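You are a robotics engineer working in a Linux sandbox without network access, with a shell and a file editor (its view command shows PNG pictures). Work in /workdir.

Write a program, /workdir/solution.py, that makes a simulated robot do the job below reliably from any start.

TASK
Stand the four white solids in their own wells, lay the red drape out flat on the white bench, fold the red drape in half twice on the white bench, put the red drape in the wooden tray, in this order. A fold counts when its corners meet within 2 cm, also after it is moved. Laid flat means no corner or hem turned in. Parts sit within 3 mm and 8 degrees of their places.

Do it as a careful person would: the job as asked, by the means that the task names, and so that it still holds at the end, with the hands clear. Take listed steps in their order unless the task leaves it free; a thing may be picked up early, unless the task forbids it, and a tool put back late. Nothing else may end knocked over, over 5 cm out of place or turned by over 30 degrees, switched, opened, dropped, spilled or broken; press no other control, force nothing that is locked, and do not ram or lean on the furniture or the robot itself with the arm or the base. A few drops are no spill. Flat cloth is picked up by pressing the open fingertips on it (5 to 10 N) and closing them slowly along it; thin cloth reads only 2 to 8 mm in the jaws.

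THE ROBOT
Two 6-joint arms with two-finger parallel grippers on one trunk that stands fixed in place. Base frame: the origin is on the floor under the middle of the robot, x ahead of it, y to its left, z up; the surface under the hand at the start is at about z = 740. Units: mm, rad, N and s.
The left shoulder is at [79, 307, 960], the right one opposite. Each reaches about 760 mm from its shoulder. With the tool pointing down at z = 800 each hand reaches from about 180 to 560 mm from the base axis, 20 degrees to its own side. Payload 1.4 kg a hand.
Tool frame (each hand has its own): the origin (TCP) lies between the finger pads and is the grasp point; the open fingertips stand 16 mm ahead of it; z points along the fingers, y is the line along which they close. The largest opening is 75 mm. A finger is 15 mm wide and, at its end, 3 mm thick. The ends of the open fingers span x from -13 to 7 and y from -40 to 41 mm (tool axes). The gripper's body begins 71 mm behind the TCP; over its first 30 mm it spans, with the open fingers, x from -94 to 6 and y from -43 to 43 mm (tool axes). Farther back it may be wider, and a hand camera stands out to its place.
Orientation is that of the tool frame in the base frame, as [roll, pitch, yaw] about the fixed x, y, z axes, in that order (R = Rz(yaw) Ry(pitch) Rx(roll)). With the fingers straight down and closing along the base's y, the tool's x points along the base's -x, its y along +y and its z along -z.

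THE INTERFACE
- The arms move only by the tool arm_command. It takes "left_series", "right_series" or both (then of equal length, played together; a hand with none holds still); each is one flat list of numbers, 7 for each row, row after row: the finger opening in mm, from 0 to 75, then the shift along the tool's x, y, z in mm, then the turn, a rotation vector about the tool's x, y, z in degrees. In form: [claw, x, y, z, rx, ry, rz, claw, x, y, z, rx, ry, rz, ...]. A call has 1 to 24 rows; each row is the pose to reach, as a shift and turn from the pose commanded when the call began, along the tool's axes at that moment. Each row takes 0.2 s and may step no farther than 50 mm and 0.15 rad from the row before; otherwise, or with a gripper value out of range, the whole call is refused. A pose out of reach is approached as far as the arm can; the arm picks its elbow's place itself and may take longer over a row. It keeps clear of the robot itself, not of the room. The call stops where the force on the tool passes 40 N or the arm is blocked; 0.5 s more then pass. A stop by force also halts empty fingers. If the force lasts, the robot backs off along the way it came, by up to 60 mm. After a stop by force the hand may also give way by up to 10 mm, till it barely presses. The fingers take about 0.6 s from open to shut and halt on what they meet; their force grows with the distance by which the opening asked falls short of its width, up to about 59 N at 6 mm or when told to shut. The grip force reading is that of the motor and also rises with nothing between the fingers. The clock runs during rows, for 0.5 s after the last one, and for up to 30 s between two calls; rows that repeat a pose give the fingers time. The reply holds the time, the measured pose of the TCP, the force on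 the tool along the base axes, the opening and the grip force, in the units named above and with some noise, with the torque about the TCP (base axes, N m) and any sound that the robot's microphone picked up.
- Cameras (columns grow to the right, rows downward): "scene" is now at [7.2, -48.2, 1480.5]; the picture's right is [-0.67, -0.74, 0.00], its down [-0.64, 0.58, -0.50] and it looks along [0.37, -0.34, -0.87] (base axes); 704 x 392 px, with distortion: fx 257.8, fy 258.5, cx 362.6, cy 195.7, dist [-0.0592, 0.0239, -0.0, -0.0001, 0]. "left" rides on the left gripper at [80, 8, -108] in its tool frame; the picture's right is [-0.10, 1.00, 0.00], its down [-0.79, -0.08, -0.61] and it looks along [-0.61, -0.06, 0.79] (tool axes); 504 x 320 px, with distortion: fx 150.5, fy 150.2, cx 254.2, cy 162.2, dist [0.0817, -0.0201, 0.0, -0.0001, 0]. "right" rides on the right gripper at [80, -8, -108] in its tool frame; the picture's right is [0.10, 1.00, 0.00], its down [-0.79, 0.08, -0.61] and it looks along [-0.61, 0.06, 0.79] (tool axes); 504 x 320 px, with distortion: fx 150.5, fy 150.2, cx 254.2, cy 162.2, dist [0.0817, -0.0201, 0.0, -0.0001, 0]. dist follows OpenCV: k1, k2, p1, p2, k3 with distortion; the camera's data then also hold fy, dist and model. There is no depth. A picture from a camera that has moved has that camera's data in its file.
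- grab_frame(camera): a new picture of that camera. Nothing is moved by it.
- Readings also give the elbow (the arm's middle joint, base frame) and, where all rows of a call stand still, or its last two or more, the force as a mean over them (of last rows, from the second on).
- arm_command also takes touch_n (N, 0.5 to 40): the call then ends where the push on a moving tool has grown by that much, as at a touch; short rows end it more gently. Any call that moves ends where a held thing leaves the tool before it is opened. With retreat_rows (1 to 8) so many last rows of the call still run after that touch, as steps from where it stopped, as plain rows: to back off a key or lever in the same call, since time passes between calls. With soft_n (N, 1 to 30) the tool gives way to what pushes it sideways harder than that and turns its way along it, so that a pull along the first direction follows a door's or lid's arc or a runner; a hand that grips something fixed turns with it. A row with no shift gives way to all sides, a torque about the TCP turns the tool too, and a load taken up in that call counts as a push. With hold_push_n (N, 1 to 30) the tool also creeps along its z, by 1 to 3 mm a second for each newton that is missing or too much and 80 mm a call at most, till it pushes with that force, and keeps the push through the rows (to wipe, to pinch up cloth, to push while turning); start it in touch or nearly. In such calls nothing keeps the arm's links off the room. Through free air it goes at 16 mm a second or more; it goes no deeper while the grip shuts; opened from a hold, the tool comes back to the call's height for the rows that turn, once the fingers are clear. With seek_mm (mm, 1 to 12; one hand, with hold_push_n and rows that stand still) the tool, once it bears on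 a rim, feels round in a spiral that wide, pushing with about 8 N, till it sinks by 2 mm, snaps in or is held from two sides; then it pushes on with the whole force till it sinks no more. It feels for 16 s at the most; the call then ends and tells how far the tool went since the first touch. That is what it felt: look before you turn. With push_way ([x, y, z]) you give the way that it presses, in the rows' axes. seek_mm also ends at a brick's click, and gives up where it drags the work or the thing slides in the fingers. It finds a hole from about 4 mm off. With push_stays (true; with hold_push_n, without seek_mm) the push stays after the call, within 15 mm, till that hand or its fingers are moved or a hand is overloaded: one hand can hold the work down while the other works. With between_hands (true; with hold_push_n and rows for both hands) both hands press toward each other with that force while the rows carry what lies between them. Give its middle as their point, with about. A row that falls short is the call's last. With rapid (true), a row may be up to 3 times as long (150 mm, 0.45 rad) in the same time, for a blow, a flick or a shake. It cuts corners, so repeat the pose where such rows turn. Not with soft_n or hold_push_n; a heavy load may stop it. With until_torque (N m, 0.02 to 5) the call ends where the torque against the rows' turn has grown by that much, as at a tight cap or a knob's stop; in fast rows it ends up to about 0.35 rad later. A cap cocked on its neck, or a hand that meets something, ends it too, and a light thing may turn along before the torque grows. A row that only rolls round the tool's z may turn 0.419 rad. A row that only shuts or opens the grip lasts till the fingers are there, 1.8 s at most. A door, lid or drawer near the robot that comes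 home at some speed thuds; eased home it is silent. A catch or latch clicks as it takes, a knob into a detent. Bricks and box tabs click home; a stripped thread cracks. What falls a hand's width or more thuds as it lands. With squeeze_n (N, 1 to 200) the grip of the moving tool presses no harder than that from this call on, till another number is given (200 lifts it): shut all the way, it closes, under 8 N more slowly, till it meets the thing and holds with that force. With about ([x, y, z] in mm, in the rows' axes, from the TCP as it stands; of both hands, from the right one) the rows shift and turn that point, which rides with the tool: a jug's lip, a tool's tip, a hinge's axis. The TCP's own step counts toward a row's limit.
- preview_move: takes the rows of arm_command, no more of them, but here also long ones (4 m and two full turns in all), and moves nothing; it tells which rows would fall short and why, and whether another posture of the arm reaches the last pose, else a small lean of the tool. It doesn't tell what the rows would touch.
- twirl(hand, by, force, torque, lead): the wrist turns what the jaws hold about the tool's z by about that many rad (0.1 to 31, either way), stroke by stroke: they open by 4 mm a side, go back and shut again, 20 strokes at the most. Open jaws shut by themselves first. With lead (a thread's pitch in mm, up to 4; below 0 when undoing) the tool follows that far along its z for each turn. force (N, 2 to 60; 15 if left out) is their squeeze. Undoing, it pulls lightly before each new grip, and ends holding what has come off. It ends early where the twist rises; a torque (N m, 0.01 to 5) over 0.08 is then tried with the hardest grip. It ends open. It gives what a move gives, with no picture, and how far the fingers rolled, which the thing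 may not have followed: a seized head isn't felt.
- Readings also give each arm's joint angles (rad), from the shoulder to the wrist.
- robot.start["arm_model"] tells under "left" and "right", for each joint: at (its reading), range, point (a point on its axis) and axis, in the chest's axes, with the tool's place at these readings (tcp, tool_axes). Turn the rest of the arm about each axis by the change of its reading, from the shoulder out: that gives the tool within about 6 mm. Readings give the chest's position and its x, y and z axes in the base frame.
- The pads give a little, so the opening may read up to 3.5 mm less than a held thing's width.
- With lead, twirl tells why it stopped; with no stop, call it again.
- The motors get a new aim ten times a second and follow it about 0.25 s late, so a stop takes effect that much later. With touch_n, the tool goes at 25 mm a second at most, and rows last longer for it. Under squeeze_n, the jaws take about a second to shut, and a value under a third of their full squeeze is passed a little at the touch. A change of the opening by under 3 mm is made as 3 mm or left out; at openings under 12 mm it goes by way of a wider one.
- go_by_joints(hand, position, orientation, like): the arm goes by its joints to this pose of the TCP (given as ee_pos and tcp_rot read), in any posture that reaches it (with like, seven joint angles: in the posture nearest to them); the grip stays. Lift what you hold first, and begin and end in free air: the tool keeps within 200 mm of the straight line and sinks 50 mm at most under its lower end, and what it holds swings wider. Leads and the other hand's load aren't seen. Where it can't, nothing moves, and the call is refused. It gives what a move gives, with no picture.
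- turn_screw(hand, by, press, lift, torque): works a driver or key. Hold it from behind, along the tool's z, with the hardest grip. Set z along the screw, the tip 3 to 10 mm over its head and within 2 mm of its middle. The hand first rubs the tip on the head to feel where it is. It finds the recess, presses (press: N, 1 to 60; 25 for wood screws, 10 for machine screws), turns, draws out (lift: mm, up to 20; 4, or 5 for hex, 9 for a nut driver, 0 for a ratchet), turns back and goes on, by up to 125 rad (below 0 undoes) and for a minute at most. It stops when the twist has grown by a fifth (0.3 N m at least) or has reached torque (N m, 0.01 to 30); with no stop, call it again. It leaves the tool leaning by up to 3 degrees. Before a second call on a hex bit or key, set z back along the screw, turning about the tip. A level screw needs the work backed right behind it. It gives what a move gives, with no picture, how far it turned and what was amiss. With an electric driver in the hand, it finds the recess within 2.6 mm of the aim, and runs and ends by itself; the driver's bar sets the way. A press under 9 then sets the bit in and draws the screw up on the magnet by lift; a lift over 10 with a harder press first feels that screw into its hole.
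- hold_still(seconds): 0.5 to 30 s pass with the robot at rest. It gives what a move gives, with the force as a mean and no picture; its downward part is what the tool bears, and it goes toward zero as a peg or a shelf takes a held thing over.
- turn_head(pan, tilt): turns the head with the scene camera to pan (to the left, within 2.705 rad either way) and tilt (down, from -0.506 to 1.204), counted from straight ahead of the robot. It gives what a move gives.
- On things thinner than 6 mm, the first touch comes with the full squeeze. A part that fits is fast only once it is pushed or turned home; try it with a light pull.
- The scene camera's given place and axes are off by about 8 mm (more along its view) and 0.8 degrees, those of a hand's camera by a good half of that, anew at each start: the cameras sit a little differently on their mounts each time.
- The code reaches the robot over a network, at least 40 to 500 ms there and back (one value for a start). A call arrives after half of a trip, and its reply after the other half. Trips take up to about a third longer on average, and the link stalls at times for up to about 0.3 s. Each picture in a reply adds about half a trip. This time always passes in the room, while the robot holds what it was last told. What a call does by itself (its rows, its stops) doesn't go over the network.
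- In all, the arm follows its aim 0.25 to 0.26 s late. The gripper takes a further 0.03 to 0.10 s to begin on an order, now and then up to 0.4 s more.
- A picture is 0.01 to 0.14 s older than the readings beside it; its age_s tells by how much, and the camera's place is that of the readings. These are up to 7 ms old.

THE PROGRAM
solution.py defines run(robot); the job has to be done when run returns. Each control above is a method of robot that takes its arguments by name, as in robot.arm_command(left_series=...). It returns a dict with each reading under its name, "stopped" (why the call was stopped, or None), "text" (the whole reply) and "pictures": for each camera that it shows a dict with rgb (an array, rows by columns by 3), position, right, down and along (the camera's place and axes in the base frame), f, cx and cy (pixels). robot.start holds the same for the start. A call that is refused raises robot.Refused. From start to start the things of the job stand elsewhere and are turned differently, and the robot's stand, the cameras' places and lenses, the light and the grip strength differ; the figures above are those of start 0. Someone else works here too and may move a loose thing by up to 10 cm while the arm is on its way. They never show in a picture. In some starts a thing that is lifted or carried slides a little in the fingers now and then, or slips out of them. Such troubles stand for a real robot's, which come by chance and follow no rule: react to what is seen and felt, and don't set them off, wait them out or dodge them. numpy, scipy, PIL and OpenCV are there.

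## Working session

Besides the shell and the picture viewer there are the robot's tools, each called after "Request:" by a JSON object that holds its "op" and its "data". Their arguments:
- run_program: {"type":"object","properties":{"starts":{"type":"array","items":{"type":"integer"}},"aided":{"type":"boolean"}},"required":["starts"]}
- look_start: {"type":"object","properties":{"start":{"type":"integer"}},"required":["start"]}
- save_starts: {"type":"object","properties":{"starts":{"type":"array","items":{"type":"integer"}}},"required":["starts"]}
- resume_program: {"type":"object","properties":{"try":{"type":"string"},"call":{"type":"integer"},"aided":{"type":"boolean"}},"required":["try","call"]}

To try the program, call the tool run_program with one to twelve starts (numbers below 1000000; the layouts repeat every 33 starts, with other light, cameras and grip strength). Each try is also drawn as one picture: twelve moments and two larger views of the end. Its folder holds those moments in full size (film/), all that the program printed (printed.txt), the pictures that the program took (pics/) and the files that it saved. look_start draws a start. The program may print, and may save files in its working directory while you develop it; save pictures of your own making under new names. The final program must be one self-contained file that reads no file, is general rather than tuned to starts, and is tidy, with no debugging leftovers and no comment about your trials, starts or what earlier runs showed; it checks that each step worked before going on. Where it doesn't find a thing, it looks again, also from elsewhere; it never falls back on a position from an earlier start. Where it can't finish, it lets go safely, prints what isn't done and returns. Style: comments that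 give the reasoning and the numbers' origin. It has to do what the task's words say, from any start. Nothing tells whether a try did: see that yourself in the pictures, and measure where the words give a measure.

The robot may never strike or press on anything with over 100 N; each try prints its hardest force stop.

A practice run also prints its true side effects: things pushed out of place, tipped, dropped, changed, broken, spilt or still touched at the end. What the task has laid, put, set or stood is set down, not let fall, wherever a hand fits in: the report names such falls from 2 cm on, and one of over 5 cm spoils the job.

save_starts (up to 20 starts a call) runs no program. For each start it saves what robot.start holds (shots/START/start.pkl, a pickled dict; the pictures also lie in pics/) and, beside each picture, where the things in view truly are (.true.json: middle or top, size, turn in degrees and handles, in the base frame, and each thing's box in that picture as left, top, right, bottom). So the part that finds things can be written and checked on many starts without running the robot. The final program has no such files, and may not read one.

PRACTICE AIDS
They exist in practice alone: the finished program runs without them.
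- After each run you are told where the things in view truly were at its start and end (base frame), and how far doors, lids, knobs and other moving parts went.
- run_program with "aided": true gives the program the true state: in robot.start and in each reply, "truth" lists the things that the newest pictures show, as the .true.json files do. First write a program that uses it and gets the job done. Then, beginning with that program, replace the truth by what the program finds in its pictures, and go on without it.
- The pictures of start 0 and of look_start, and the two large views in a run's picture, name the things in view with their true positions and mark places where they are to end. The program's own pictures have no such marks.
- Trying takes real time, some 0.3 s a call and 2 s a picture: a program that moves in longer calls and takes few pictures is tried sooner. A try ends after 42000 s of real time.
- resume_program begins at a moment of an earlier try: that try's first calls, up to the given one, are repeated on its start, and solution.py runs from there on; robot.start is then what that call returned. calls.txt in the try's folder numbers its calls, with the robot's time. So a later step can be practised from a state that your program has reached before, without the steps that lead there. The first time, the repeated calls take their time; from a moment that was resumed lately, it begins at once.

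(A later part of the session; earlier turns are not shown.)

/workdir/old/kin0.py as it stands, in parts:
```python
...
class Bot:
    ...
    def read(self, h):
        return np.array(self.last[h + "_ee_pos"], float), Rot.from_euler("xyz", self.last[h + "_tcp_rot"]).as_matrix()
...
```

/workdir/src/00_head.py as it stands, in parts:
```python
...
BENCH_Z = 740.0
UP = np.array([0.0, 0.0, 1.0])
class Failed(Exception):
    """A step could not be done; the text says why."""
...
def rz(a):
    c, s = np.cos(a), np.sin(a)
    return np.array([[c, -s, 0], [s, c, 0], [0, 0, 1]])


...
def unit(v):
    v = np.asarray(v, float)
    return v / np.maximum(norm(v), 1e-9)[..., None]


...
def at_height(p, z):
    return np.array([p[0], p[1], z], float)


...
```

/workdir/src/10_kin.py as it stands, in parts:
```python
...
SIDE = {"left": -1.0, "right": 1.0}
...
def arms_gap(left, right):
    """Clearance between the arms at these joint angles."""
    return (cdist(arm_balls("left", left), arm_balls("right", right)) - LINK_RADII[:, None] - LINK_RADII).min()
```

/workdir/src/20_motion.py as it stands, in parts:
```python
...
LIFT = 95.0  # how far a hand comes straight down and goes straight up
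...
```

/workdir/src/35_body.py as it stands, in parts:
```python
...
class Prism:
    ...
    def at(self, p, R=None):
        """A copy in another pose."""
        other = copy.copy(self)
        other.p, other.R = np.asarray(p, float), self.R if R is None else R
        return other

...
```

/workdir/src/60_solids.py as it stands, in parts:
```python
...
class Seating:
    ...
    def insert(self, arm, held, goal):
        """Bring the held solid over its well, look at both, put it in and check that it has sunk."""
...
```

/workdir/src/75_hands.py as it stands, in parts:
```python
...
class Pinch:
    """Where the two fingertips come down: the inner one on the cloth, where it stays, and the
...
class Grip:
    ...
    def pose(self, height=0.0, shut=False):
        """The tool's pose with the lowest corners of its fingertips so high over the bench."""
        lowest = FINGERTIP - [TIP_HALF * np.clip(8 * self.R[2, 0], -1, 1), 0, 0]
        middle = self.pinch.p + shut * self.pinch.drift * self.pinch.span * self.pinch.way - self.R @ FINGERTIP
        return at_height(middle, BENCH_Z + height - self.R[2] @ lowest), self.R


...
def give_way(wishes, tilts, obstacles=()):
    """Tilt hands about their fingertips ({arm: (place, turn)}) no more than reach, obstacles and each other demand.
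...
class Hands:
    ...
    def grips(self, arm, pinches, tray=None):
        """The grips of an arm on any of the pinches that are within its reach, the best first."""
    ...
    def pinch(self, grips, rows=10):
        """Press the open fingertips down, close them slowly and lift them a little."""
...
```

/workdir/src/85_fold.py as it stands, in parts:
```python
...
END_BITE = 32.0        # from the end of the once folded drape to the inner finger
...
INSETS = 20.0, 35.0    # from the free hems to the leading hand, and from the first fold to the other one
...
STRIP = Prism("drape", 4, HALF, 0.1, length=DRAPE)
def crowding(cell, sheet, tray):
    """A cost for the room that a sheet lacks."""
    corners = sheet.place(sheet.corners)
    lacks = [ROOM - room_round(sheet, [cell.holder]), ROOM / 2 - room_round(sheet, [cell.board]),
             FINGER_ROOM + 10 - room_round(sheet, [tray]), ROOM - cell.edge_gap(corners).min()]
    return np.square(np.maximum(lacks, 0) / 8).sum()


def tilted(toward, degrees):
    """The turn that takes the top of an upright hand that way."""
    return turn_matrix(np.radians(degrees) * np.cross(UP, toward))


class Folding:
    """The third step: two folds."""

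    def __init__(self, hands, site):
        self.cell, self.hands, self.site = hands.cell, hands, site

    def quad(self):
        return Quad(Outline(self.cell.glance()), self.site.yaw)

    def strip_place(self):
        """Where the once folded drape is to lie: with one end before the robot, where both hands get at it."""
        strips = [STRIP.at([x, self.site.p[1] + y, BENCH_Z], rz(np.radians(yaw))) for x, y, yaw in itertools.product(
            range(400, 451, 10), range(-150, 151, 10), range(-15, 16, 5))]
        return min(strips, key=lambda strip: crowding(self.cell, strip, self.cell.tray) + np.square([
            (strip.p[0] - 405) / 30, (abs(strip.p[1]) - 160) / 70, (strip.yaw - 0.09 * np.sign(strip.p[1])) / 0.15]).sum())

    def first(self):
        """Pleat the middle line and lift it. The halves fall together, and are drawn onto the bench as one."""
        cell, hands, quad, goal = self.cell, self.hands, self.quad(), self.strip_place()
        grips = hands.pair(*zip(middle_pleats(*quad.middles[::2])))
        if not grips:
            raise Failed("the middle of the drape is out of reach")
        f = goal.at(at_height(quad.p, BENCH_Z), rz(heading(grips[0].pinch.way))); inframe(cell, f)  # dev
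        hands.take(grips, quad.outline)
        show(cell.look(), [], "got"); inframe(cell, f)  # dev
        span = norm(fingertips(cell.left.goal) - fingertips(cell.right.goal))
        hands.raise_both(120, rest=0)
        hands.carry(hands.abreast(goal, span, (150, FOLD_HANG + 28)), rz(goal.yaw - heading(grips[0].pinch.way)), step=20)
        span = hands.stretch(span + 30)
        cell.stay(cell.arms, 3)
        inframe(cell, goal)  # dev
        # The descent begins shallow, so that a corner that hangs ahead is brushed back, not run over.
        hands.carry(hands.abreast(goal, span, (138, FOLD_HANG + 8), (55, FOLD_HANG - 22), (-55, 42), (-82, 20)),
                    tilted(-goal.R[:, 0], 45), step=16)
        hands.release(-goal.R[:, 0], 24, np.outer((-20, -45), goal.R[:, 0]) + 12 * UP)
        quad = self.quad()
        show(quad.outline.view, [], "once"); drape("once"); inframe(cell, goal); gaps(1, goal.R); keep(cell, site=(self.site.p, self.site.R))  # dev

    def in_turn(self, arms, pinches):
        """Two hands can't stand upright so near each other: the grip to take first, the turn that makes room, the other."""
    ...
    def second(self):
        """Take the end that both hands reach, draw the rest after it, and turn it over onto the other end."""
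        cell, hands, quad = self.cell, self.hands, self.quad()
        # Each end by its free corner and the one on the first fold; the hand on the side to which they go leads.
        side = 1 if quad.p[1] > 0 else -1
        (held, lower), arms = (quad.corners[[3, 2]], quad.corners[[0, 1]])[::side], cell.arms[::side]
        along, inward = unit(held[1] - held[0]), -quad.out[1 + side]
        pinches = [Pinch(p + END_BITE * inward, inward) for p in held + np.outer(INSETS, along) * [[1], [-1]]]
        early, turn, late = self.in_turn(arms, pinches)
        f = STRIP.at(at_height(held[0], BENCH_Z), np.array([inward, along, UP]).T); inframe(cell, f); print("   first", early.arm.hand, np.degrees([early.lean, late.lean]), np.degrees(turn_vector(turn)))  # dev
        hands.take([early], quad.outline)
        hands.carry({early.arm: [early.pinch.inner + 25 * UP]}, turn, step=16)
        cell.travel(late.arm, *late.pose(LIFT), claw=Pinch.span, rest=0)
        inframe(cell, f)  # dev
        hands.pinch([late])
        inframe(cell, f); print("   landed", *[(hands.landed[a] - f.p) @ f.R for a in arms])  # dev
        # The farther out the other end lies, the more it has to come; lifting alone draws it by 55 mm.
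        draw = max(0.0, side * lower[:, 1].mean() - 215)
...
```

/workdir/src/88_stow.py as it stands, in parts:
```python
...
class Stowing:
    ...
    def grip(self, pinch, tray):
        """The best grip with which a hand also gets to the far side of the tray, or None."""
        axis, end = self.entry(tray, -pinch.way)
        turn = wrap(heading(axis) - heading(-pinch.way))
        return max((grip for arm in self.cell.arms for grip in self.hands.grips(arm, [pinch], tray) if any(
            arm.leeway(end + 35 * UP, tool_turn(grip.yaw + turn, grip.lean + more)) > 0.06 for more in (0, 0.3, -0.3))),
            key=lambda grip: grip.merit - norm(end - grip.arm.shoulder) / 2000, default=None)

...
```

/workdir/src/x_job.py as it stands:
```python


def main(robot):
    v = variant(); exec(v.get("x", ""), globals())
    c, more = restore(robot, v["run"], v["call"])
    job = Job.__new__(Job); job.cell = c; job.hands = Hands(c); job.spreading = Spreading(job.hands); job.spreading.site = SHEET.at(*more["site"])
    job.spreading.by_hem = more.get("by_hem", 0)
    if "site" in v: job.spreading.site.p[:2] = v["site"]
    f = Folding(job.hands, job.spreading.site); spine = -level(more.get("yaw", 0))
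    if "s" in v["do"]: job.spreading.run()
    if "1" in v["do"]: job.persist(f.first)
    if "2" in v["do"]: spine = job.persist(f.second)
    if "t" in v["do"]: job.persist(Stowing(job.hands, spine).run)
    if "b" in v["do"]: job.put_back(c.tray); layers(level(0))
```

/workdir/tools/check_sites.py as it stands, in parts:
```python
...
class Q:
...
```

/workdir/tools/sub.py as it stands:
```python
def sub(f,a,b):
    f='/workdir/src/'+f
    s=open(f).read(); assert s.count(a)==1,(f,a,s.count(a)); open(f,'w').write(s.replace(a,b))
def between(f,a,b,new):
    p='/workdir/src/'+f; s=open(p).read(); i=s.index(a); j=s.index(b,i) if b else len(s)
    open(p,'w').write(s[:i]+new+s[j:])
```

```bash
cd /workdir && cat tools/check_sites.py tools/b.sh tools/log.sh; cat src/50_cell.py
```

```text
exec(open('/workdir/tools/cells.py').read())
import builtins
def print(*a): pass
SITES=pickle.load(open('/workdir/tools/sites.pkl','rb')); ims=[]
class Q:
    def __init__(s,sh): s.p=sh.p; s.corners=sh.place(sh.corners[:4]); sd=np.roll(s.corners,-1,0)-s.corners; s.out=np.cross(unit(sd),UP); s.middles=s.corners+sd/2
for s in map(int,sys.argv[1:]):
    t=time.time(); c=cell_of(s); h=Hands(c); msg=[s]; extra=[]
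    for a in c.arms: a.wall = c.bench.R[:, 0], c.bench.R[:, 0] @ c.bench.p + c.bench.across / 2
    try:
        site=SHEET.at(*SITES[s][:2]); home=c.tray.p.copy()
        for k,g in zip((c.holder,c.tray),SITES[s][2]): c.note_moved(k,k.at(*g))
        extra+=[(site,(0,0,255))]
        f=Folding(h,site); st=f.strip_place(); extra+=[(st,(0,160,0))]
        msg+=['strip',st.p[:2],round(np.degrees(st.yaw)),'%.1f'%crowding(c,st,c.tray)]
        quad=Q(st); side = 1 if quad.p[1] > 0 else -1
        (held, lower), arms = (quad.corners[[3, 2]], quad.corners[[0, 1]])[::side], c.arms[::side]
        along, inward = unit(held[1] - held[0]), -quad.out[1 + side]
        pinches = [Pinch(p + END_BITE * inward, inward) for p in held + np.outer(INSETS, along) * [[1], [-1]]]
        early,turn,late=f.in_turn(arms,pinches)
        _, joints, lack = give_way({early.arm: (early.pinch.inner + 25 * UP, turn @ early.R)}, np.zeros(3),[c.tray])
        gap = min(arms_gap(**joints, **{late.arm.hand: late.arm.joints(*late.pose(z))}) for z in (0, 45, LIFT))
        draw = max(0.0, side * lower[:, 1].mean() - 215)
        msg+=['lead' if early.arm is arms[0] else 'follow','gap %.0f'%gap,np.degrees([early.lean,late.lean]).round(),'draw %.0f'%draw]
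        pk=PACKET.at(lower.mean(0)-(draw+HALF/2)*inward,rz(heading(-inward))); extra+=[(pk,(200,0,200))]
        c.heap=Prism("drape",4,.85*HALF,65.,top=65.).at(at_height(pk.p,772),pk.R)
        S=Stowing(h,-inward); q=Q(pk); view=View(c.cameras[None],c.robot.start['pictures']['scene'])
        goal=nearest_place(c,c.tray,330,lambda tray: sample(view.open, view.project(tray.place(0.9 * tray.corners))).all() and S.berth(q,tray))
        if goal:
            b=S.berth(q,goal); turn=wrap(b.yaw-pk.yaw); msg+=['tray',(goal.p-c.tray.p)[:2].round()]; extra+=[(goal.at(goal.p),(0,200,200)),(b,(200,100,0))]
            old=c.tray.at(c.tray.p); c.note_moved(c.tray,goal); pl=h.slide_plan(q.p,b.p,turn); c.note_moved(c.tray,old)
            msg+=['slide',(b.p-q.p)[:2].round(),round(np.degrees(turn)),pl and pl[0].arm.hand]
        else: msg+=['NO STOW']
    except Failed as e: msg.append(e)
    ims.append(plan_picture(c,extra))
    builtins.print(*msg,'%.0fs'%(time.time()-t),flush=True)
ims+=[ims[0]*0]*(-len(ims)%3)
cv2.imwrite('/workdir/v/a%s.png'%sys.argv[1],np.vstack([np.hstack(ims[i:i+3]) for i in range(0,len(ims),3)]))
#!/bin/bash
# b.sh [extra files]: concatenates src/NN_*.py and the extras into solution.py
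cd /workdir; python3 - "$@" <<'P'
import sys,glob
fs=sorted(glob.glob('src/[0-9]*.py'))+['src/'+a for a in sys.argv[1:]]
s='\n\n\n'.join(open(f).read().strip('\n') for f in fs)+'\n'
if len(sys.argv)==1: s=''.join(l for l in s.splitlines(True) if not l.rstrip().endswith('# dev'))
compile(s,'solution.py','exec');open('solution.py','w').write(s);print(len(s.splitlines()),'lines')
P
date
#!/bin/bash
# log.sh RUNDIR... : the log without noise
cd /workdir; for d in "$@"; do echo "== $d"; grep -vE "refind|shut |lack 0.0|pressed|^  File|^    [~^a-z]|^Traceback|^During|^$|SEATED|^   width |hover|   set |opened|^   slid|stroked" runs/$d/log.txt | sed 's/; the commanded.*one//; s/(the readings.*stop)//; s/DRAPE \([a-z]*\) \[\[.*\]\]/DRAPE \1/; s/\([0-9]\)\.[0-9]\b\([] ]\)/\1\2/g; s/\. / /g; s/\.\]/]/g; s/  */ /g; s/\[ /[/g; s/agreement/ag/; s/stopped in row//' | cut -c1-150; done
# ------------------------------------------------------------------- survey

LEANS = sorted(np.radians(np.arange(-55, 56, 5)), key=abs)
EASY = 0.25  # the least ease at which a grip is tried


def find_bench(views, middle, yaws):
    """The bench's top, searched for round a guess of its middle."""
    cells = np.mgrid[-90:91:5, -210:211:5, 0:1].reshape(3, -1).T
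    best = -np.inf, None
    for yaw in yaws:
        bench, shifts = BENCH.at(at_height(middle, BENCH.p[2]), rz(yaw)), cells @ rz(yaw).T
        scores = solid_score(bench, views, shifts=shifts, blur=1.2)
        if scores.max() > best[0]:
            best = scores.max(), bench.at(bench.p + shifts[scores.argmax()])
    return fit_solid(best[1], views, spread=(15, 15, 0, 0, 0, 0.05), reaches=(2, 2))


def find_furnishing(view):
    """The holder, the tray and the board in a scene view; None for what it doesn't show."""
    wood, bare = (from_above(view, m, HOLDER.p[2]) for m in (view.wood, view.white & (view.grey > 0.45)))
    holder, holder_seen = find_square(HOLDER, wood - bare, bare - 2 * wood)
    wood[holder.gap(MAP + holder.p * UP) < 30] = 0
    tray, tray_seen = find_square(TRAY, wood - bare / 2, -wood)
    blue = from_above(view, view.blue, BOARD.p[2])
    board, board_seen = find_square(BOARD, blue, -blue)
    # The robot may hide most of the tray, and the solids half of the board.
    return (holder if holder_seen > 0.5 else None, tray if tray_seen > 0.04 else None,
            board if board_seen > 0.15 else None)


def find_heap(view):
    """A box round the drape, as an obstacle; None if the view doesn't show it."""
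    red = np.uint8(from_above(view, view.red, BENCH_Z + 15) > 0.5)
    count, labels, stats, _ = cv2.connectedComponentsWithStats(cv2.morphologyEx(red, cv2.MORPH_OPEN, disc(3)))
    if count < 2:
        return None
    cells = MAP[labels == 1 + stats[1:, cv2.CC_STAT_AREA].argmax()]
    middle, (across, length), angle = cv2.minAreaRect(cells[:, :2].copy())
    # Its skirts are low, so the box is a little smaller than its outline.
    box = Prism("drape", 4, 0.85 * across, 65.0, top=65.0, length=0.85 * length)
    return box.at(at_height(middle, box.rest_z), rz(np.radians(angle)))


def room_round(thing, others):
    """The least gap, seen from above, between a thing and the others; below zero where they overlap."""
    def beyond(a, b):
        return (((b.place(b.corners) - a.p) @ a.R @ a.faces.T).min(0) - a.depths).max()

    return min(max(beyond(thing, other), beyond(other, thing)) for other in others)


def spread_out(arm, poses, count):
    """So many of the poses, as unlike in their joint angles as can be, in a short order."""
    joints = np.array([arm.joints(*pose) for pose in poses]).reshape(-1, 6)
    weighted = joints * [1.5, 1, 1, 1, 1, 0.7]
    chosen = [0][:len(poses)]
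    while len(chosen) < min(count, len(poses)):
        chosen.append(norm(weighted[:, None] - weighted[chosen]).min(1).argmax())
    return [poses[i] for i in sorted(chosen, key=lambda i: joints[i, 5], reverse=arm.aim[5] > 0)]


class Handle:
    """A grip on the holder or the tray: the fingertips' place and the hand's yaw in the thing's axes."""

    def __init__(self, point, yaw, width):
        self.point, self.yaw, self.width, self.opening = point, yaw, width, width + 24

    def pose(self, thing, lean):
        R = tool_turn(thing.yaw + self.yaw, lean)
        return thing.place(self.point) - TIP * R[2, 2] * UP, R


class Cell(Rig):
    """The robot with its cameras, and what it knows of the bench."""

    def __init__(self, robot):
        super().__init__(robot)
        self.cameras = {arm: Camera(arm.hand, robot.start, arm) for arm in self.arms}
        self.cameras[None] = Camera("scene", robot.start)
        self.holder = self.tray = self.board = self.bench = self.heap = None
        self.solids, self.seated, self.vacated = {}, set(), []
        self.homes = {}  # where the things stood that have been shifted out of the way
        self.first_glance = None
        self.chance = np.random.default_rng(0)

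    def look(self, arm=None):
        """A view from an arm's hand, or from the head."""
        camera = self.cameras[arm]
        return View(camera, self.robot.grab_frame(camera=camera.name)["pictures"][camera.name])

    def wall_gap(self, centres, radii):
        """Clearance of balls from the bench's back edge, where the wall is."""
        return (self.bench.across / 2 - (centres - self.bench.p) @ self.bench.R[:, 0] - radii).min()

    def edge_gap(self, points):
        """How far points lie inside the bench's outline."""
        return (self.bench.depths - (points - self.bench.p) @ self.bench.R @ self.bench.faces.T).min(-1)

    def nearest_arm(self, p):
        return min(self.arms, key=lambda arm: norm(p - arm.shoulder))

    def obstacles(self, but=None):
        things = [self.holder, self.tray, self.board, self.heap, *self.solids.values()]
        return [thing for thing in things if thing and (not but or thing.name != but.name)]

    def ease(self, arm, p, R, balls, obstacles):
        """The least margin of a pose and of the way up from it: 0 for none, near 1 for ample."""
        if R[2, 2] > -0.4 or norm(p - arm.shoulder) > 780:
            return -9.0
        margin = arm.leeway(p, R) / 0.2
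        if margin > 0:
            centres, radii = p + balls[:, :3] @ R.T, balls[:, 3]
            # The farther back on the hand, the less exactly its place is known.
            ample = 6 + 0.08 * norm(balls[:, :3])
            margin = min(1.0, margin, arm.leeway(p + LIFT * UP, R) / 0.2, self.wall_gap(centres, radii) / 40,
                         ((centres[:, 2] - BENCH_Z - radii) / ample).min())
            for thing in obstacles:
                gap = ((thing.gap(centres) - radii) / ample).min()
                margin = min(margin, 0.8 + gap / 5 if thing is self.heap else gap)  # the drape may be brushed
        # Of equals, take an upright hand with its wrist little rolled.
        return margin - 0.3 * (1 + R[2, 2]) - 0.02 * abs(arm.joints(p, R)[5])

    def viewpoints(self, arm, target, nearest, count):
        """Poses in free air that show target above the fingertips, from as near as the arm gets."""
        azimuth, poses = heading(target - arm.shoulder), []
        for distance in np.linspace(nearest, 480, 1500):
            lean, slant, roll, aside, more = self.chance.uniform(
                [-0.15, -0.45, -1.5, -0.2, 0], [0.75, 0.45, 1.5, 0.2, 70])
            R = rz(azimuth) @ ry(-lean) @ rx(slant) @ tool_turn(roll)
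            p = target - R @ ((distance + more) * unit([-0.29, aside, 1]) + self.cameras[arm].mount[0])
            centres, radii = p + OPEN_HAND[:, :3] @ R.T, OPEN_HAND[:, 3]
            if ((centres[:, 2] - radii).min() > CLEAR_Z and self.wall_gap(centres, radii) > 90
                    and arm.leeway(p, R) > 0.1):
                poses.append((p, R))
                if len(poses) == 5 * count:
                    break
        return spread_out(arm, poses, count)

    def inspect(self, arm, target, nearest, count):
        """Views of target from several sides."""
        views = []
        self.park([other for other in self.arms if other is not arm])
        for pose in self.viewpoints(arm, target, nearest, count):
            try:
                self.travel(arm, *pose, claw=OPEN, rest=3)
            except Stopped as trouble:
                print(f"Looking from where the {arm.hand} arm stopped: {trouble}")
            views.append(self.look(arm))
        return views

    def overview(self):
        """Scene views, with the head turned if need be, till holder, tray and board are found."""
        pan, tilt = self.robot.start["head pan, tilt"]
        views, things = [], [None] * 3
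        for turn in (0.0, 0.45, -0.45):
            if turn:
                self.note(self.robot.turn_head(pan=pan + turn, tilt=tilt))
            views.append(self.look())
            things = [old or new for old, new in zip(things, find_furnishing(views[-1]))]
            if all(things):
                self.holder, self.tray, self.board = things
                return views
        raise Failed("the holder, the tray and the parts board are not all to be seen")

    def survey(self):
        """Find the furnishing and calibrate the cameras and arms on it."""
        self.park(self.arms)
        views = self.overview()
        self.holder = with_wells_turned_right(self.holder, views)
        # The board and the tray stand toward the bench's two ends, along its front.
        back = heading(self.board.p - self.tray.p) - np.pi / 2
        self.bench = find_bench(views, (self.board.p + self.tray.p) / 2 + 190 * level(back),
                                back + np.radians(np.arange(-22, 22)))
        for arm in self.arms:
            arm.wall = self.bench.R[:, 0], self.bench.R[:, 0] @ self.bench.p + self.bench.across / 2
        for arm in (self.right, self.left):
            targets = sorted([(self.holder.p, 230), (self.tray.p, 340)],
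                             key=lambda target: norm(target[0] - arm.shoulder))
            for target, count in zip(targets, (5, 4)):
                views += self.inspect(arm, *target, count)
        calibrate(views, [self.holder, self.tray])
        self.bench = find_bench(views, self.bench.p, self.bench.yaw + np.radians([-1, 0, 1]))
        self.first_glance = self.glance()

    def refind(self, thing, view, hiding=()):
        """Take the holder's or the tray's pose from a view, if that shows it."""
        seated = [self.solids[name] for name in self.seated]
        found = refind_wood(thing, view, seated + list(hiding))
        if found:
            self.note_moved(thing, found)
        return bool(found)

    def note_moved(self, thing, to):
        for name in self.seated if thing is self.holder else ():
            self.solids[name] = self.solids[name].within(thing.p, thing.R).carried_by(to.p, to.R)
        thing.p, thing.R = to.p, to.R

    def glance(self):
        """A view from the head with the arms out of the way; notes what has been moved."""
        self.park(self.arms)
        view = self.look()
        for arm in self.arms:
            view.mask_arm(arm)
        self.heap = find_heap(view)
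        for thing in (self.holder, self.tray):
            found = refind_wood(thing, view, [self.solids[name] for name in self.seated])
            if found and norm(found.p - thing.p) > 12:
                self.note_moved(thing, found)
        return view

    def neighbours(self, thing):
        """What stays where it is when the holder or the tray is shifted."""
        return [other for other in self.obstacles(but=thing) if thing.gap(at_height(other.p, thing.p[2])) > 0]

    def handles(self, thing):
        """Where the holder or the tray can be gripped, in its own axes: fingertip place, yaw, width."""
        sides = np.arange(4) * np.pi / 2
        if thing is self.tray:
            walls = [(rz(side) @ [along, 137, -2], side, 5.0) for side in sides for along in range(-105, 106, 35)]
        else:
            # The wall between an empty well and the outside, or a seated solid that can't turn in its well.
            walls = [(centre + rz(side) @ [0, 29, -10], side, 16.0)
                     for name, (centre, _) in WELLS.items() if name not in self.seated
                     for side in sides if centre @ rz(side)[:, 1] > 0]
            walls += [(WELLS[shape.name][0] + 10 * UP, yaw, shape.across)
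                      for shape in (CUBE, HEXAGON) if shape.name in self.seated
                      for yaw in np.arange(shape.sides // 2) * 2 * np.pi / shape.sides]
        return [Handle(point, yaw + flip, width) for point, yaw, width in walls for flip in (0, np.pi)]

    def shift_plan(self, thing, goal):
        """The ease, arm, handle and lean of the easiest way to slide the holder or the tray to goal."""
        best, fixed = (-np.inf,), self.neighbours(thing)
        for arm, handle in itertools.product(self.arms, self.handles(thing)):
            balls = hand_balls(handle.opening)
            balls = balls[balls[:, 2] < 0]  # the fingertips go into the thing
            near = [other for other in self.obstacles() if other is thing or other.gap(thing.place(handle.point)) > 0]
            lever = norm(np.cross(thing.R @ handle.point, unit(goal.p - thing.p)))
            for lean in LEANS:
                ease = np.inf
                for body, obstacles in ((thing, near), (goal, fixed), (goal.at((thing.p + goal.p) / 2), fixed)):
                    if ease > best[0]:
                        ease = min(ease, self.ease(arm, *handle.pose(body, lean), balls, obstacles) - lever / 600)
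                best = max(best, (ease, arm, handle, lean), key=first)
        return best

    def shift(self, thing, goal):
        """Slide the holder or the tray along the bench to goal."""
        self.homes.setdefault(thing.name, thing.at(thing.p))
        for _ in range(5):
            if norm(thing.p - goal.p) < 12 and abs(wrap(thing.yaw - goal.yaw)) < 0.15:
                return
            ease, arm, handle, lean = self.shift_plan(thing, goal)
            print("shift", thing.name, (goal.p - thing.p)[:2], round(np.degrees(wrap(goal.yaw - thing.yaw))), "%.2f" % ease, arm.hand, handle.point, handle.width, round(np.degrees(lean)), "call", SPY[0].calls)  # dev
            if ease < -0.1:
                break
            try:
                self.slide(thing, goal, arm, handle, lean)
            except Stopped as trouble:
                print(f"Shifting the {thing.name} was stopped: {trouble}")
                self.let_go([arm], handle.opening)
                self.glance()
        raise Failed(f"the {thing.name} could not be shifted")

    def slide(self, thing, goal, arm, handle, lean):
        """One try at shifting; it ends early if the thing is not where it was."""
        self.park([other for other in self.arms if other is not arm])
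        self.travel(arm, *handle.pose(thing.raised(LIFT), lean), claw=handle.opening, rest=3)
        before = thing.p
        if not self.refind(thing, self.look(arm)) or norm(thing.p - before) > 20:
            self.refind(thing, self.glance())
            if norm(thing.p - before) > 12:
                return
            self.travel(arm, *handle.pose(thing.raised(LIFT), lean), rest=0)
        self.move(arm, *handle.pose(thing.raised(28), lean), step=15)
        self.settle([arm])
        self.move(arm, *handle.pose(thing, lean), step=6, rest=1)
        self.stay([arm], 4, claw=0.0)
        print("   width", arm.width)  # dev
        if abs(arm.width - handle.width) < 3 + 0.3 * handle.width:
            held = thing.within(*arm.pose)
            self.move(arm, *handle.pose(goal.raised(1), lean), step=8)
            self.settle([arm], within=6)
            if arm.width > handle.width / 4:
                self.note_moved(thing, goal.at(at_height(held.carried_by(*arm.pose).p, thing.p[2])))
        self.let_go([arm], handle.opening - 8)
        if not self.refind(thing, self.look(arm)):
            self.refind(thing, self.glance())
```

```bash
cd /workdir && cat > /tmp/e.py <<'E'
import sys; sys.path.insert(0,'tools')
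from sub import *
between('85_fold.py','    def in_turn(','    def second(','''    def in_turn(self, arms, pinches):
        """Two hands can't stand upright so near each other: the first grip, the turn that makes room, the other grip."""
        plans, inward = [], pinches[0].way
        earlies, lates = (self.hands.grips(arm, [pinch]) for arm, pinch in zip(arms, pinches))
        for early, twist in itertools.product(earlies[:1], (0, 0.2, 0.4)):
            turn = rz(-twist * SIDE[early.arm.hand]) @ tilted(inward, 55)
            _, joints, lack = give_way({early.arm: (early.pinch.inner + 25 * UP, turn @ early.R)}, np.zeros(3),
                                       [self.cell.tray])
            for late in lates:
                gap = min(arms_gap(**joints, **{late.arm.hand: late.arm.joints(*late.pose(z))}) for z in (0, 45, LIFT))
                plans += [(min(gap, 20) / 20 + late.merit - twist / 2 - 5 * lack, early, turn, late)] * bool(gap > 0)
        return max(plans, key=first)[1:] if plans else None

''')
E
python3 /tmp/e.py; cat tools/sub.py; grep -n "SIDE" src/00_head.py src/10_kin.py | head -3; sed -n 58,80p src/85_fold.py
```

```text
def sub(f,a,b):
    f='/workdir/src/'+f
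    s=open(f).read(); assert s.count(a)==1,(f,a,s.count(a)); open(f,'w').write(s.replace(a,b))
def between(f,a,b,new):
    p='/workdir/src/'+f; s=open(p).read(); i=s.index(a); j=s.index(b,i) if b else len(s)
    open(p,'w').write(s[:i]+new+s[j:])
src/10_kin.py:5:SIDE = {"left": -1.0, "right": 1.0}
src/10_kin.py:6:SHOULDER = {hand: np.array([60.0, -300.0 * s, 960.0]) for hand, s in SIDE.items()}
src/10_kin.py:21:    s = SIDE[hand]
                    tilted(-goal.R[:, 0], 45), step=16)
        hands.release(-goal.R[:, 0], 24, np.outer((-20, -45), goal.R[:, 0]) + 12 * UP)
        quad = self.quad()
        show(quad.outline.view, [], "once"); drape("once"); inframe(cell, goal); gaps(1, goal.R); keep(cell, site=(self.site.p, self.site.R))  # dev

    def in_turn(self, arms, pinches):
        """Two hands can't stand upright so near each other: the first grip, the turn that makes room, the other grip."""
        plans, inward = [], pinches[0].way
        earlies, lates = (self.hands.grips(arm, [pinch]) for arm, pinch in zip(arms, pinches))
        for early, twist in itertools.product(earlies[:1], (0, 0.2, 0.4)):
            turn = rz(-twist * SIDE[early.arm.hand]) @ tilted(inward, 55)
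            _, joints, lack = give_way({early.arm: (early.pinch.inner + 25 * UP, turn @ early.R)}, np.zeros(3),
                                       [self.cell.tray])
            for late in lates:
                gap = min(arms_gap(**joints, **{late.arm.hand: late.arm.joints(*late.pose(z))}) for z in (0, 45, LIFT))
                plans += [(min(gap, 20) / 20 + late.merit - twist / 2 - 5 * lack, early, turn, late)] * bool(gap > 0)
        return max(plans, key=first)[1:] if plans else None

    def second(self):
        """Take the end that both hands reach, draw the rest after it, and turn it over onto the other end."""
        cell, hands, quad = self.cell, self.hands, self.quad()
        # Each end by its free corner and the one on the first fold; the hand on the side to which they go leads.
        side = 1 if quad.p[1] > 0 else -1
```

```bash
cd /workdir && cat > /tmp/e.py <<'E'
import sys; sys.path.insert(0,'tools')
from sub import *
sub('85_fold.py','rz(-twist * SIDE','rz(twist * SIDE')
sub('85_fold.py','''class Folding:
''','''class Strip:
    """The once folded drape, by its corners; its free hems face away from the robot."""

    def __init__(self, corners, arms):
        # The end before the robot is turned over toward the side; the hand on that side leads.
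        self.side = 1 if corners[:, 1].mean() > 0 else -1
        self.arms = arms[::self.side]
        # Each end by its free corner and by the one on the first fold.
        self.upper, self.lower = (corners[[3, 2]], corners[[0, 1]])[::self.side]
        self.along = unit(self.upper[1] - self.upper[0])
        self.inward = self.side * np.cross(self.along, UP)
        self.pinches = [Pinch(corner + inset * self.along + END_BITE * self.inward, self.inward)
                        for corner, inset in zip(self.upper, np.multiply(INSETS, (1, -1)))]


class Folding:
''')
between('85_fold.py','    def strip_place(','    def first(','''    def strip_place(self):
        """Where the once folded drape is to lie: with one end before the robot, where both hands get at it."""
        def cost(place):
            x, y, _ = place.p
            return crowding(self.cell, place, self.cell.tray) + np.square(
                [(x - 405) / 30, (abs(y) - 160) / 70, (place.yaw - 0.09 * np.sign(y)) / 0.15]).sum()

        places = [STRIP.at([x, self.site.p[1] + y, BENCH_Z], rz(np.radians(yaw))) for x, y, yaw in itertools.product(
            range(400, 451, 10), range(-150, 151, 15), range(-15, 16, 5))]
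        for place in sorted(places, key=cost)[:300]:
            # It may land 15 mm off its aim.
            corners = place.place(place.corners[:4] + [15, -15 * np.sign(place.p[1]), 0])
            if self.in_turn(Strip(corners, self.cell.arms)):
                return place
        raise Failed("there is no room to fold the drape")

''')
sub('85_fold.py','def in_turn(self, arms, pinches):','def in_turn(self, strip):')
sub('85_fold.py','''        plans, inward = [], pinches[0].way
        earlies, lates = (self.hands.grips(arm, [pinch]) for arm, pinch in zip(arms, pinches))
''','''        plans, (earlies, lates) = [], (self.hands.grips(arm, [pinch]) for arm, pinch in zip(strip.arms, strip.pinches))
''')
sub('85_fold.py','@ tilted(inward, 55)','@ tilted(strip.inward, 55)')
between('85_fold.py','        # Each end by its free corner and the one on the first fold; the hand','        f = STRIP.at(at_height(held','''        strip = Strip(quad.corners, cell.arms)
        side, arms, held, lower, along, inward = strip.side, strip.arms, strip.upper, strip.lower, strip.along, strip.inward
        plan = self.in_turn(strip)
        if not plan:
            raise Failed("the hands cannot both reach the end of the folded drape")
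        early, turn, late = plan
''')
s=open('tools/check_sites.py').read()
i=s.index("        quad=Q(st)"); j=s.index("        _, joints")
s=s[:i]+"        T=Strip(Q(st).corners,c.arms); side,arms,lower,inward=T.side,T.arms,T.lower,T.inward; early,turn,late=f.in_turn(T)\n"+s[j:]
open('tools/check_sites.py','w').write(s)
E
python3 /tmp/e.py; (python3 tools/check_sites.py 0 4 7 12 16 20 24 30 5 14 22 31 32 1 2 3 > /tmp/o1 2>&1 &  python3 tools/check_sites.py 6 8 9 10 11 13 15 17 18 19 21 23 25 26 27 28 29 > /tmp/o2 2>&1; wait); cat /tmp/o1 /tmp/o2
```

```text
Traceback (most recent call last):
  File "/workdir/tools/check_sites.py", line 16, in <module>
    T=Strip(Q(st).corners,c.arms); side,arms,lower,inward=T.side,T.arms,T.lower,T.inward; early,turn,late=f.in_turn(T)
                                                                                          ^^^^^^^^^^^^^^^
TypeError: cannot unpack non-iterable NoneType object
6 strip [400. 110.] 5 0.0 lead gap 19 [40. 25.] draw 92 tray [0. 0.] slide [ -24. -111.] -5 left 1s
8 strip [400. 180.] 0 4.6 lead gap 23 [20. 10.] draw 162 tray [0. 0.] slide [-74. -34.] 0 left 1s
9 strip [400. 120.] 0 1.2 lead gap 19 [35. 15.] draw 102 tray [0. 0.] slide [ -24. -100.] 0 left 1s
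10 strip [400. 155.] 0 0.0 lead gap 24 [25. 10.] draw 138 tray [0. 0.] slide [-13. -57.] 0 left 1s
11 strip [410. 215.] 5 0.0 lead gap 23 [20. 10.] draw 197 tray [0. 0.] slide [-48.  -9.] -11 left 1s
13 strip [400. 160.] 5 0.0 lead gap 25 [30. 15.] draw 142 tray [  0. -22.] slide [ -89. -103.] 4 left 1s
15 strip [400. 120.] 5 0.0 lead gap 26 [35. 20.] draw 102 tray [0. 0.] slide [-41. -98.] -5 left 1s
17 strip [400. 165.] 5 0.2 lead gap 24 [25. 10.] draw 147 tray [0. 0.] slide [-84. -74.] 13 left 1s
18 strip [400. 150.] 0 0.5 lead gap 24 [25. 10.] draw 132 tray [0. 0.] slide [-39. -73.] 2 left 1s
19 strip [410. 160.] 5 0.0 lead gap 25 [30. 15.] draw 142 tray [0. 0.] slide [-87. -62.] -2 left 1s
21 strip [400. 170.] 5 0.3 lead gap 24 [25. 10.] draw 152 tray [0. 0.] slide [-40. -52.] -1 left 1s
23 strip [400. 140.] 5 0.0 lead gap 25 [30. 15.] draw 122 tray [0. 0.] slide [ 19. -82.] -7 left 1s
25 strip [400. 225.] 5 0.0 lead gap 24 [15.  5.] draw 207 tray [0. 0.] slide [-77.  -4.] -6 left 1s
26 strip [400. 140.] 0 0.7 lead gap 25 [30. 15.] draw 122 tray [22.  0.] slide [-76. -86.] 1 left 1s
27 strip [400. 210.] 5 0.1 lead gap 23 [20. 10.] draw 192 tray [0. 0.] slide [-66.  -7.] -5 left 1s
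28 strip [400. 210.] 5 0.0 lead gap 23 [20. 10.] draw 192 tray [0. 0.] slide [-88.  -7.] -4 left 1s
29 strip [400. 125.] 5 0.4 lead gap 26 [35. 20.] draw 107 tray [0. 0.] slide [ -73. -103.] 6 left 1s
```

```bash
cd /workdir && cat > /tmp/e.py <<'E'
import sys; sys.path.insert(0,'tools')
from sub import *
between('85_fold.py','            # It may land 15 mm','                return place','''            # It may land 15 mm off its aim.
            if all(self.in_turn(Strip(place.place(place.corners[:4] + [x, -15 * np.sign(place.p[1]), 0]), self.cell.arms))
                   for x in (15, -10)):
''')
E
python3 /tmp/e.py; (python3 tools/check_sites.py 0 4 7 12 16 20 24 30 5  > /tmp/o1 2>&1 &  python3 tools/check_sites.py 14 22 31 32 1 2 3 6 9 > /tmp/o2 2>&1; wait); cat /tmp/o1 /tmp/o2
```

```text
0 strip [ 420. -190.] -10 0.0 lead gap 25 [30. 15.] draw 169 tray [198. -66.] slide [ -18. -194.] 145 right 2s
4 strip [ 410. -215.] -5 0.0 lead gap 23 [20. 10.] draw 197 tray [154. -44.] slide [  -6. -204.] 140 right 1s
7 strip [ 400. -205.] -10 0.0 lead gap 23 [20. 10.] draw 184 tray [132. -66.] slide [  16. -273.] 133 right 2s
12 strip [ 400. -235.] -10 0.0 lead gap 23 [20. 10.] draw 214 tray [110. -88.] slide [ -15. -254.] 137 right 2s
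16 strip [ 410. -220.] -5 0.0 lead gap 23 [20. 10.] draw 202 tray [220. -66.] slide [  -7. -204.] 140 right 2s
20 strip [ 400. -215.] -10 0.0 lead gap 23 [20. 10.] draw 194 tray [220. -88.] slide [   9. -194.] 144 right 2s
24 strip [ 400. -260.] 0 0.0 lead gap 24 [10.  0.] draw 242 tray [154. -66.] slide [   9. -204.] 135 right 2s
30 strip [ 400. -250.] -5 0.0 lead gap 24 [15.  5.] draw 232 tray [176. -22.] slide [   8. -212.] 138 right 1s
5 strip [400. 100.] 5 0.1 lead gap 19 [40. 25.] draw 82 tray [22.  0.] slide [ -26. -119.] -11 left 1s
14 strip [400.  90.] 0 1.0 lead gap 21 [40. 15.] draw 72 tray [0. 0.] slide [ -70. -121.] 0 left 1s
22 strip [400.  90.] 0 18.5 lead gap 21 [40. 15.] draw 72 tray [0. 0.] slide [ -54. -125.] 0 left 1s
31 strip [400. 135.] 15 7.8 lead gap 20 [40. 30.] draw 111 tray [0. 0.] slide [ -22. -137.] -15 left 1s
32 strip [400.  80.] 0 0.2 lead gap 16 [45. 15.] draw 62 tray [22.  0.] slide [ -72. -136.] 1 left 1s
1 strip [400. 195.] 5 0.0 lead gap 23 [20. 10.] draw 177 tray [0. 0.] slide [-81. -31.] -5 left 1s
2 strip [400. 210.] 5 0.0 lead gap 23 [20. 10.] draw 192 tray [0. 0.] slide [-45. -16.] -5 left 1s
3 strip [410. 150.] 5 0.0 lead gap 25 [30. 15.] draw 132 tray [0. 0.] slide [ -60. -101.] -7 left 1s
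6 strip [400. 110.] 5 0.0 lead gap 19 [40. 25.] draw 92 tray [0. 0.] slide [ -24. -111.] -5 left 1s
9 strip [400. 120.] 0 1.2 lead gap 19 [35. 15.] draw 102 tray [0. 0.] slide [ -24. -100.] 0 left 1s
```

View /workdir/v/a0.png

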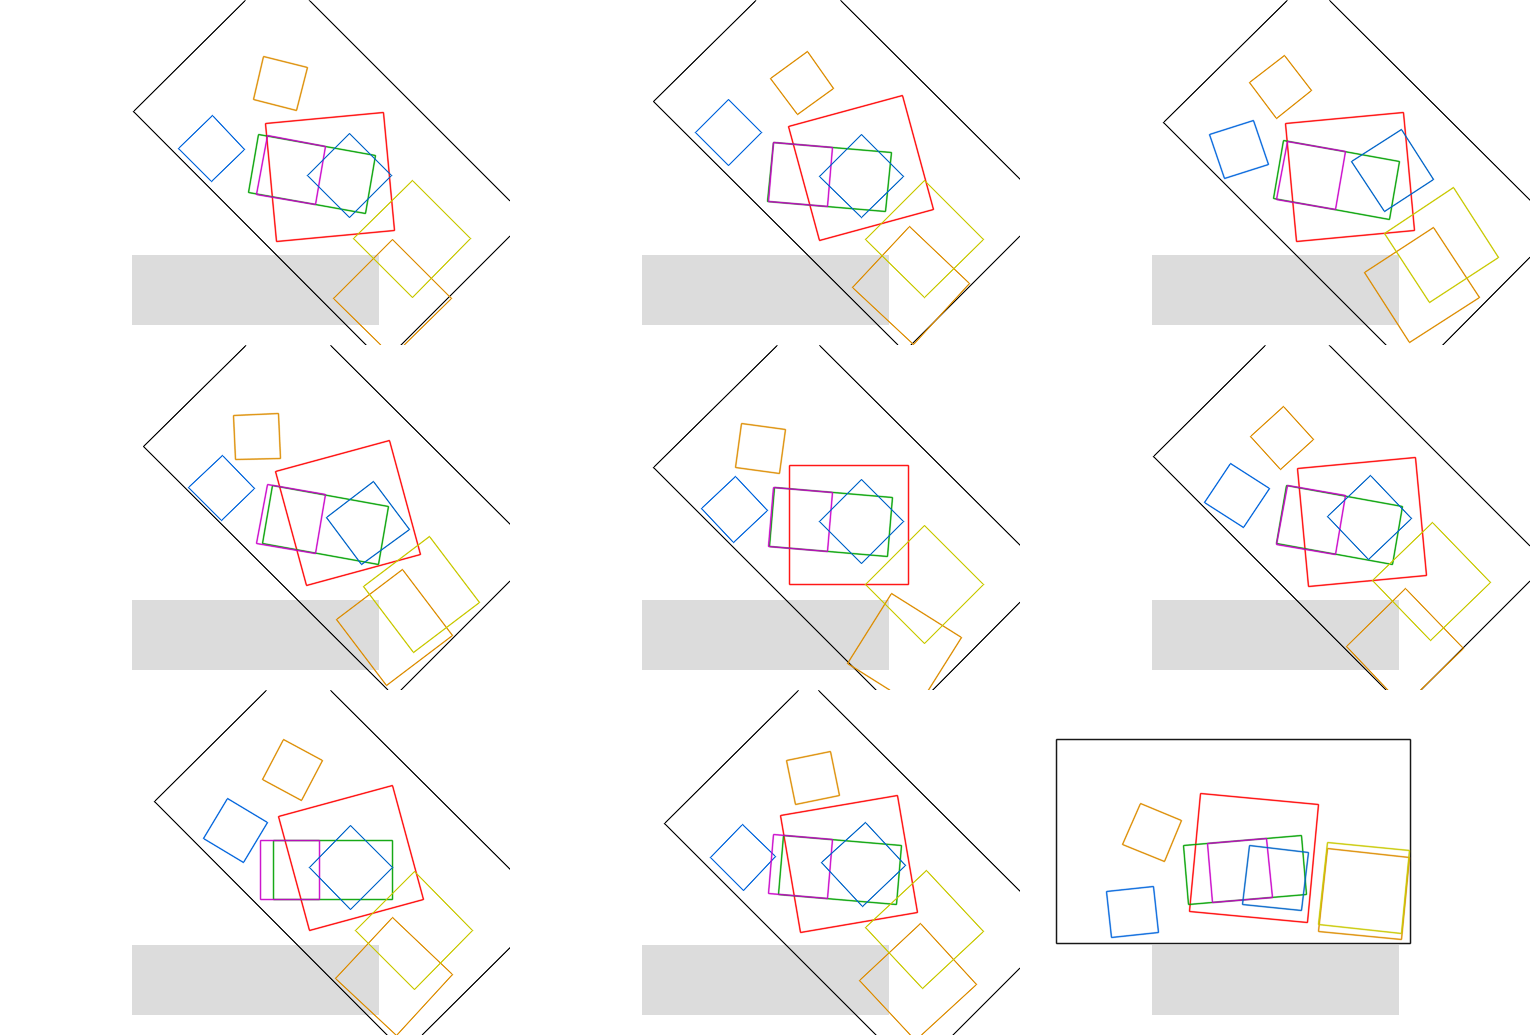

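```bash
cd /workdir && cat > /tmp/e.py <<'E'
import sys; sys.path.insert(0,'tools')
from sub import *
sub('85_fold.py','draw = max(0.0, side * lower[:, 1].mean() - 215)','draw = np.clip(side * lower[:, 1].mean() - 215, 0, 190)')
E
python3 /tmp/e.py; echo 'run="082_start5",call=167,do="12tb"' > /tmp/variants; tools/b.sh x_dev.py x_job.py
```

```text
3030 lines
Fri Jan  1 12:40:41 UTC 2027
```

Request:
{"op": "resume_program", "data": {"try": "082_start5", "call": 167, "aided": true}}

```text
start 5: the program ran to its end; ended at 599 s after 132 calls; force stops 1, the hardest at 40 N; side effects: none; picture: runs/091_start5/film.png
truly, at the start (base frame, mm): wooden holder middle [525.0, 409.0, 752.0], turned 157.0 degrees; white cube middle [226.0, 429.0, 770.0], turned -84.0 degrees; white cylinder middle [306.0, 437.0, 783.0], turned -84.0 degrees; white six-sided prism middle [318.0, 531.0, 779.0], turned -72.0 degrees; white ball middle [217.0, 512.0, 774.0], turned -84.0 degrees; red drape middle [380.0, 161.0, 762.0], its own corners [[400.0, 188.0, 740.0], [295.0, 250.0, 741.0], [379.0, 95.0, 741.0], [499.0, 101.0, 743.0]], 23% lying open; white bench top [496.0, 140.0, 740.0], turned 90.0 degrees; drape tray top [319.0, -105.0, 745.0], turned -96.0 degrees; wooden tray middle [319.0, -105.0, 754.0], turned -96.0 degrees; parts board middle [261.0, 475.0, 747.0], turned -84.0 degrees
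truly, at the end (base frame, mm): wooden holder middle [525.0, 409.0, 752.0], turned 157.0 degrees; white cube middle [226.0, 429.0, 770.0], turned -84.0 degrees; white cylinder middle [306.0, 437.0, 783.0], turned -84.0 degrees; white six-sided prism middle [318.0, 531.0, 779.0], turned -72.0 degrees; white ball middle [217.0, 512.0, 774.0], turned -84.0 degrees; red drape middle [313.0, -106.0, 749.0], its own corners [[405.0, -22.0, 746.0], [408.0, -25.0, 746.0], [410.0, -4.0, 746.0], [406.0, -53.0, 761.0]], 27% lying open; white bench top [496.0, 140.0, 740.0], turned 90.0 degrees; drape tray top [318.0, -104.0, 745.0], turned -94.0 degrees; wooden tray middle [318.0, -104.0, 754.0], turned -94.0 degrees; parts board middle [261.0, 475.0, 747.0], turned -84.0 degrees
```

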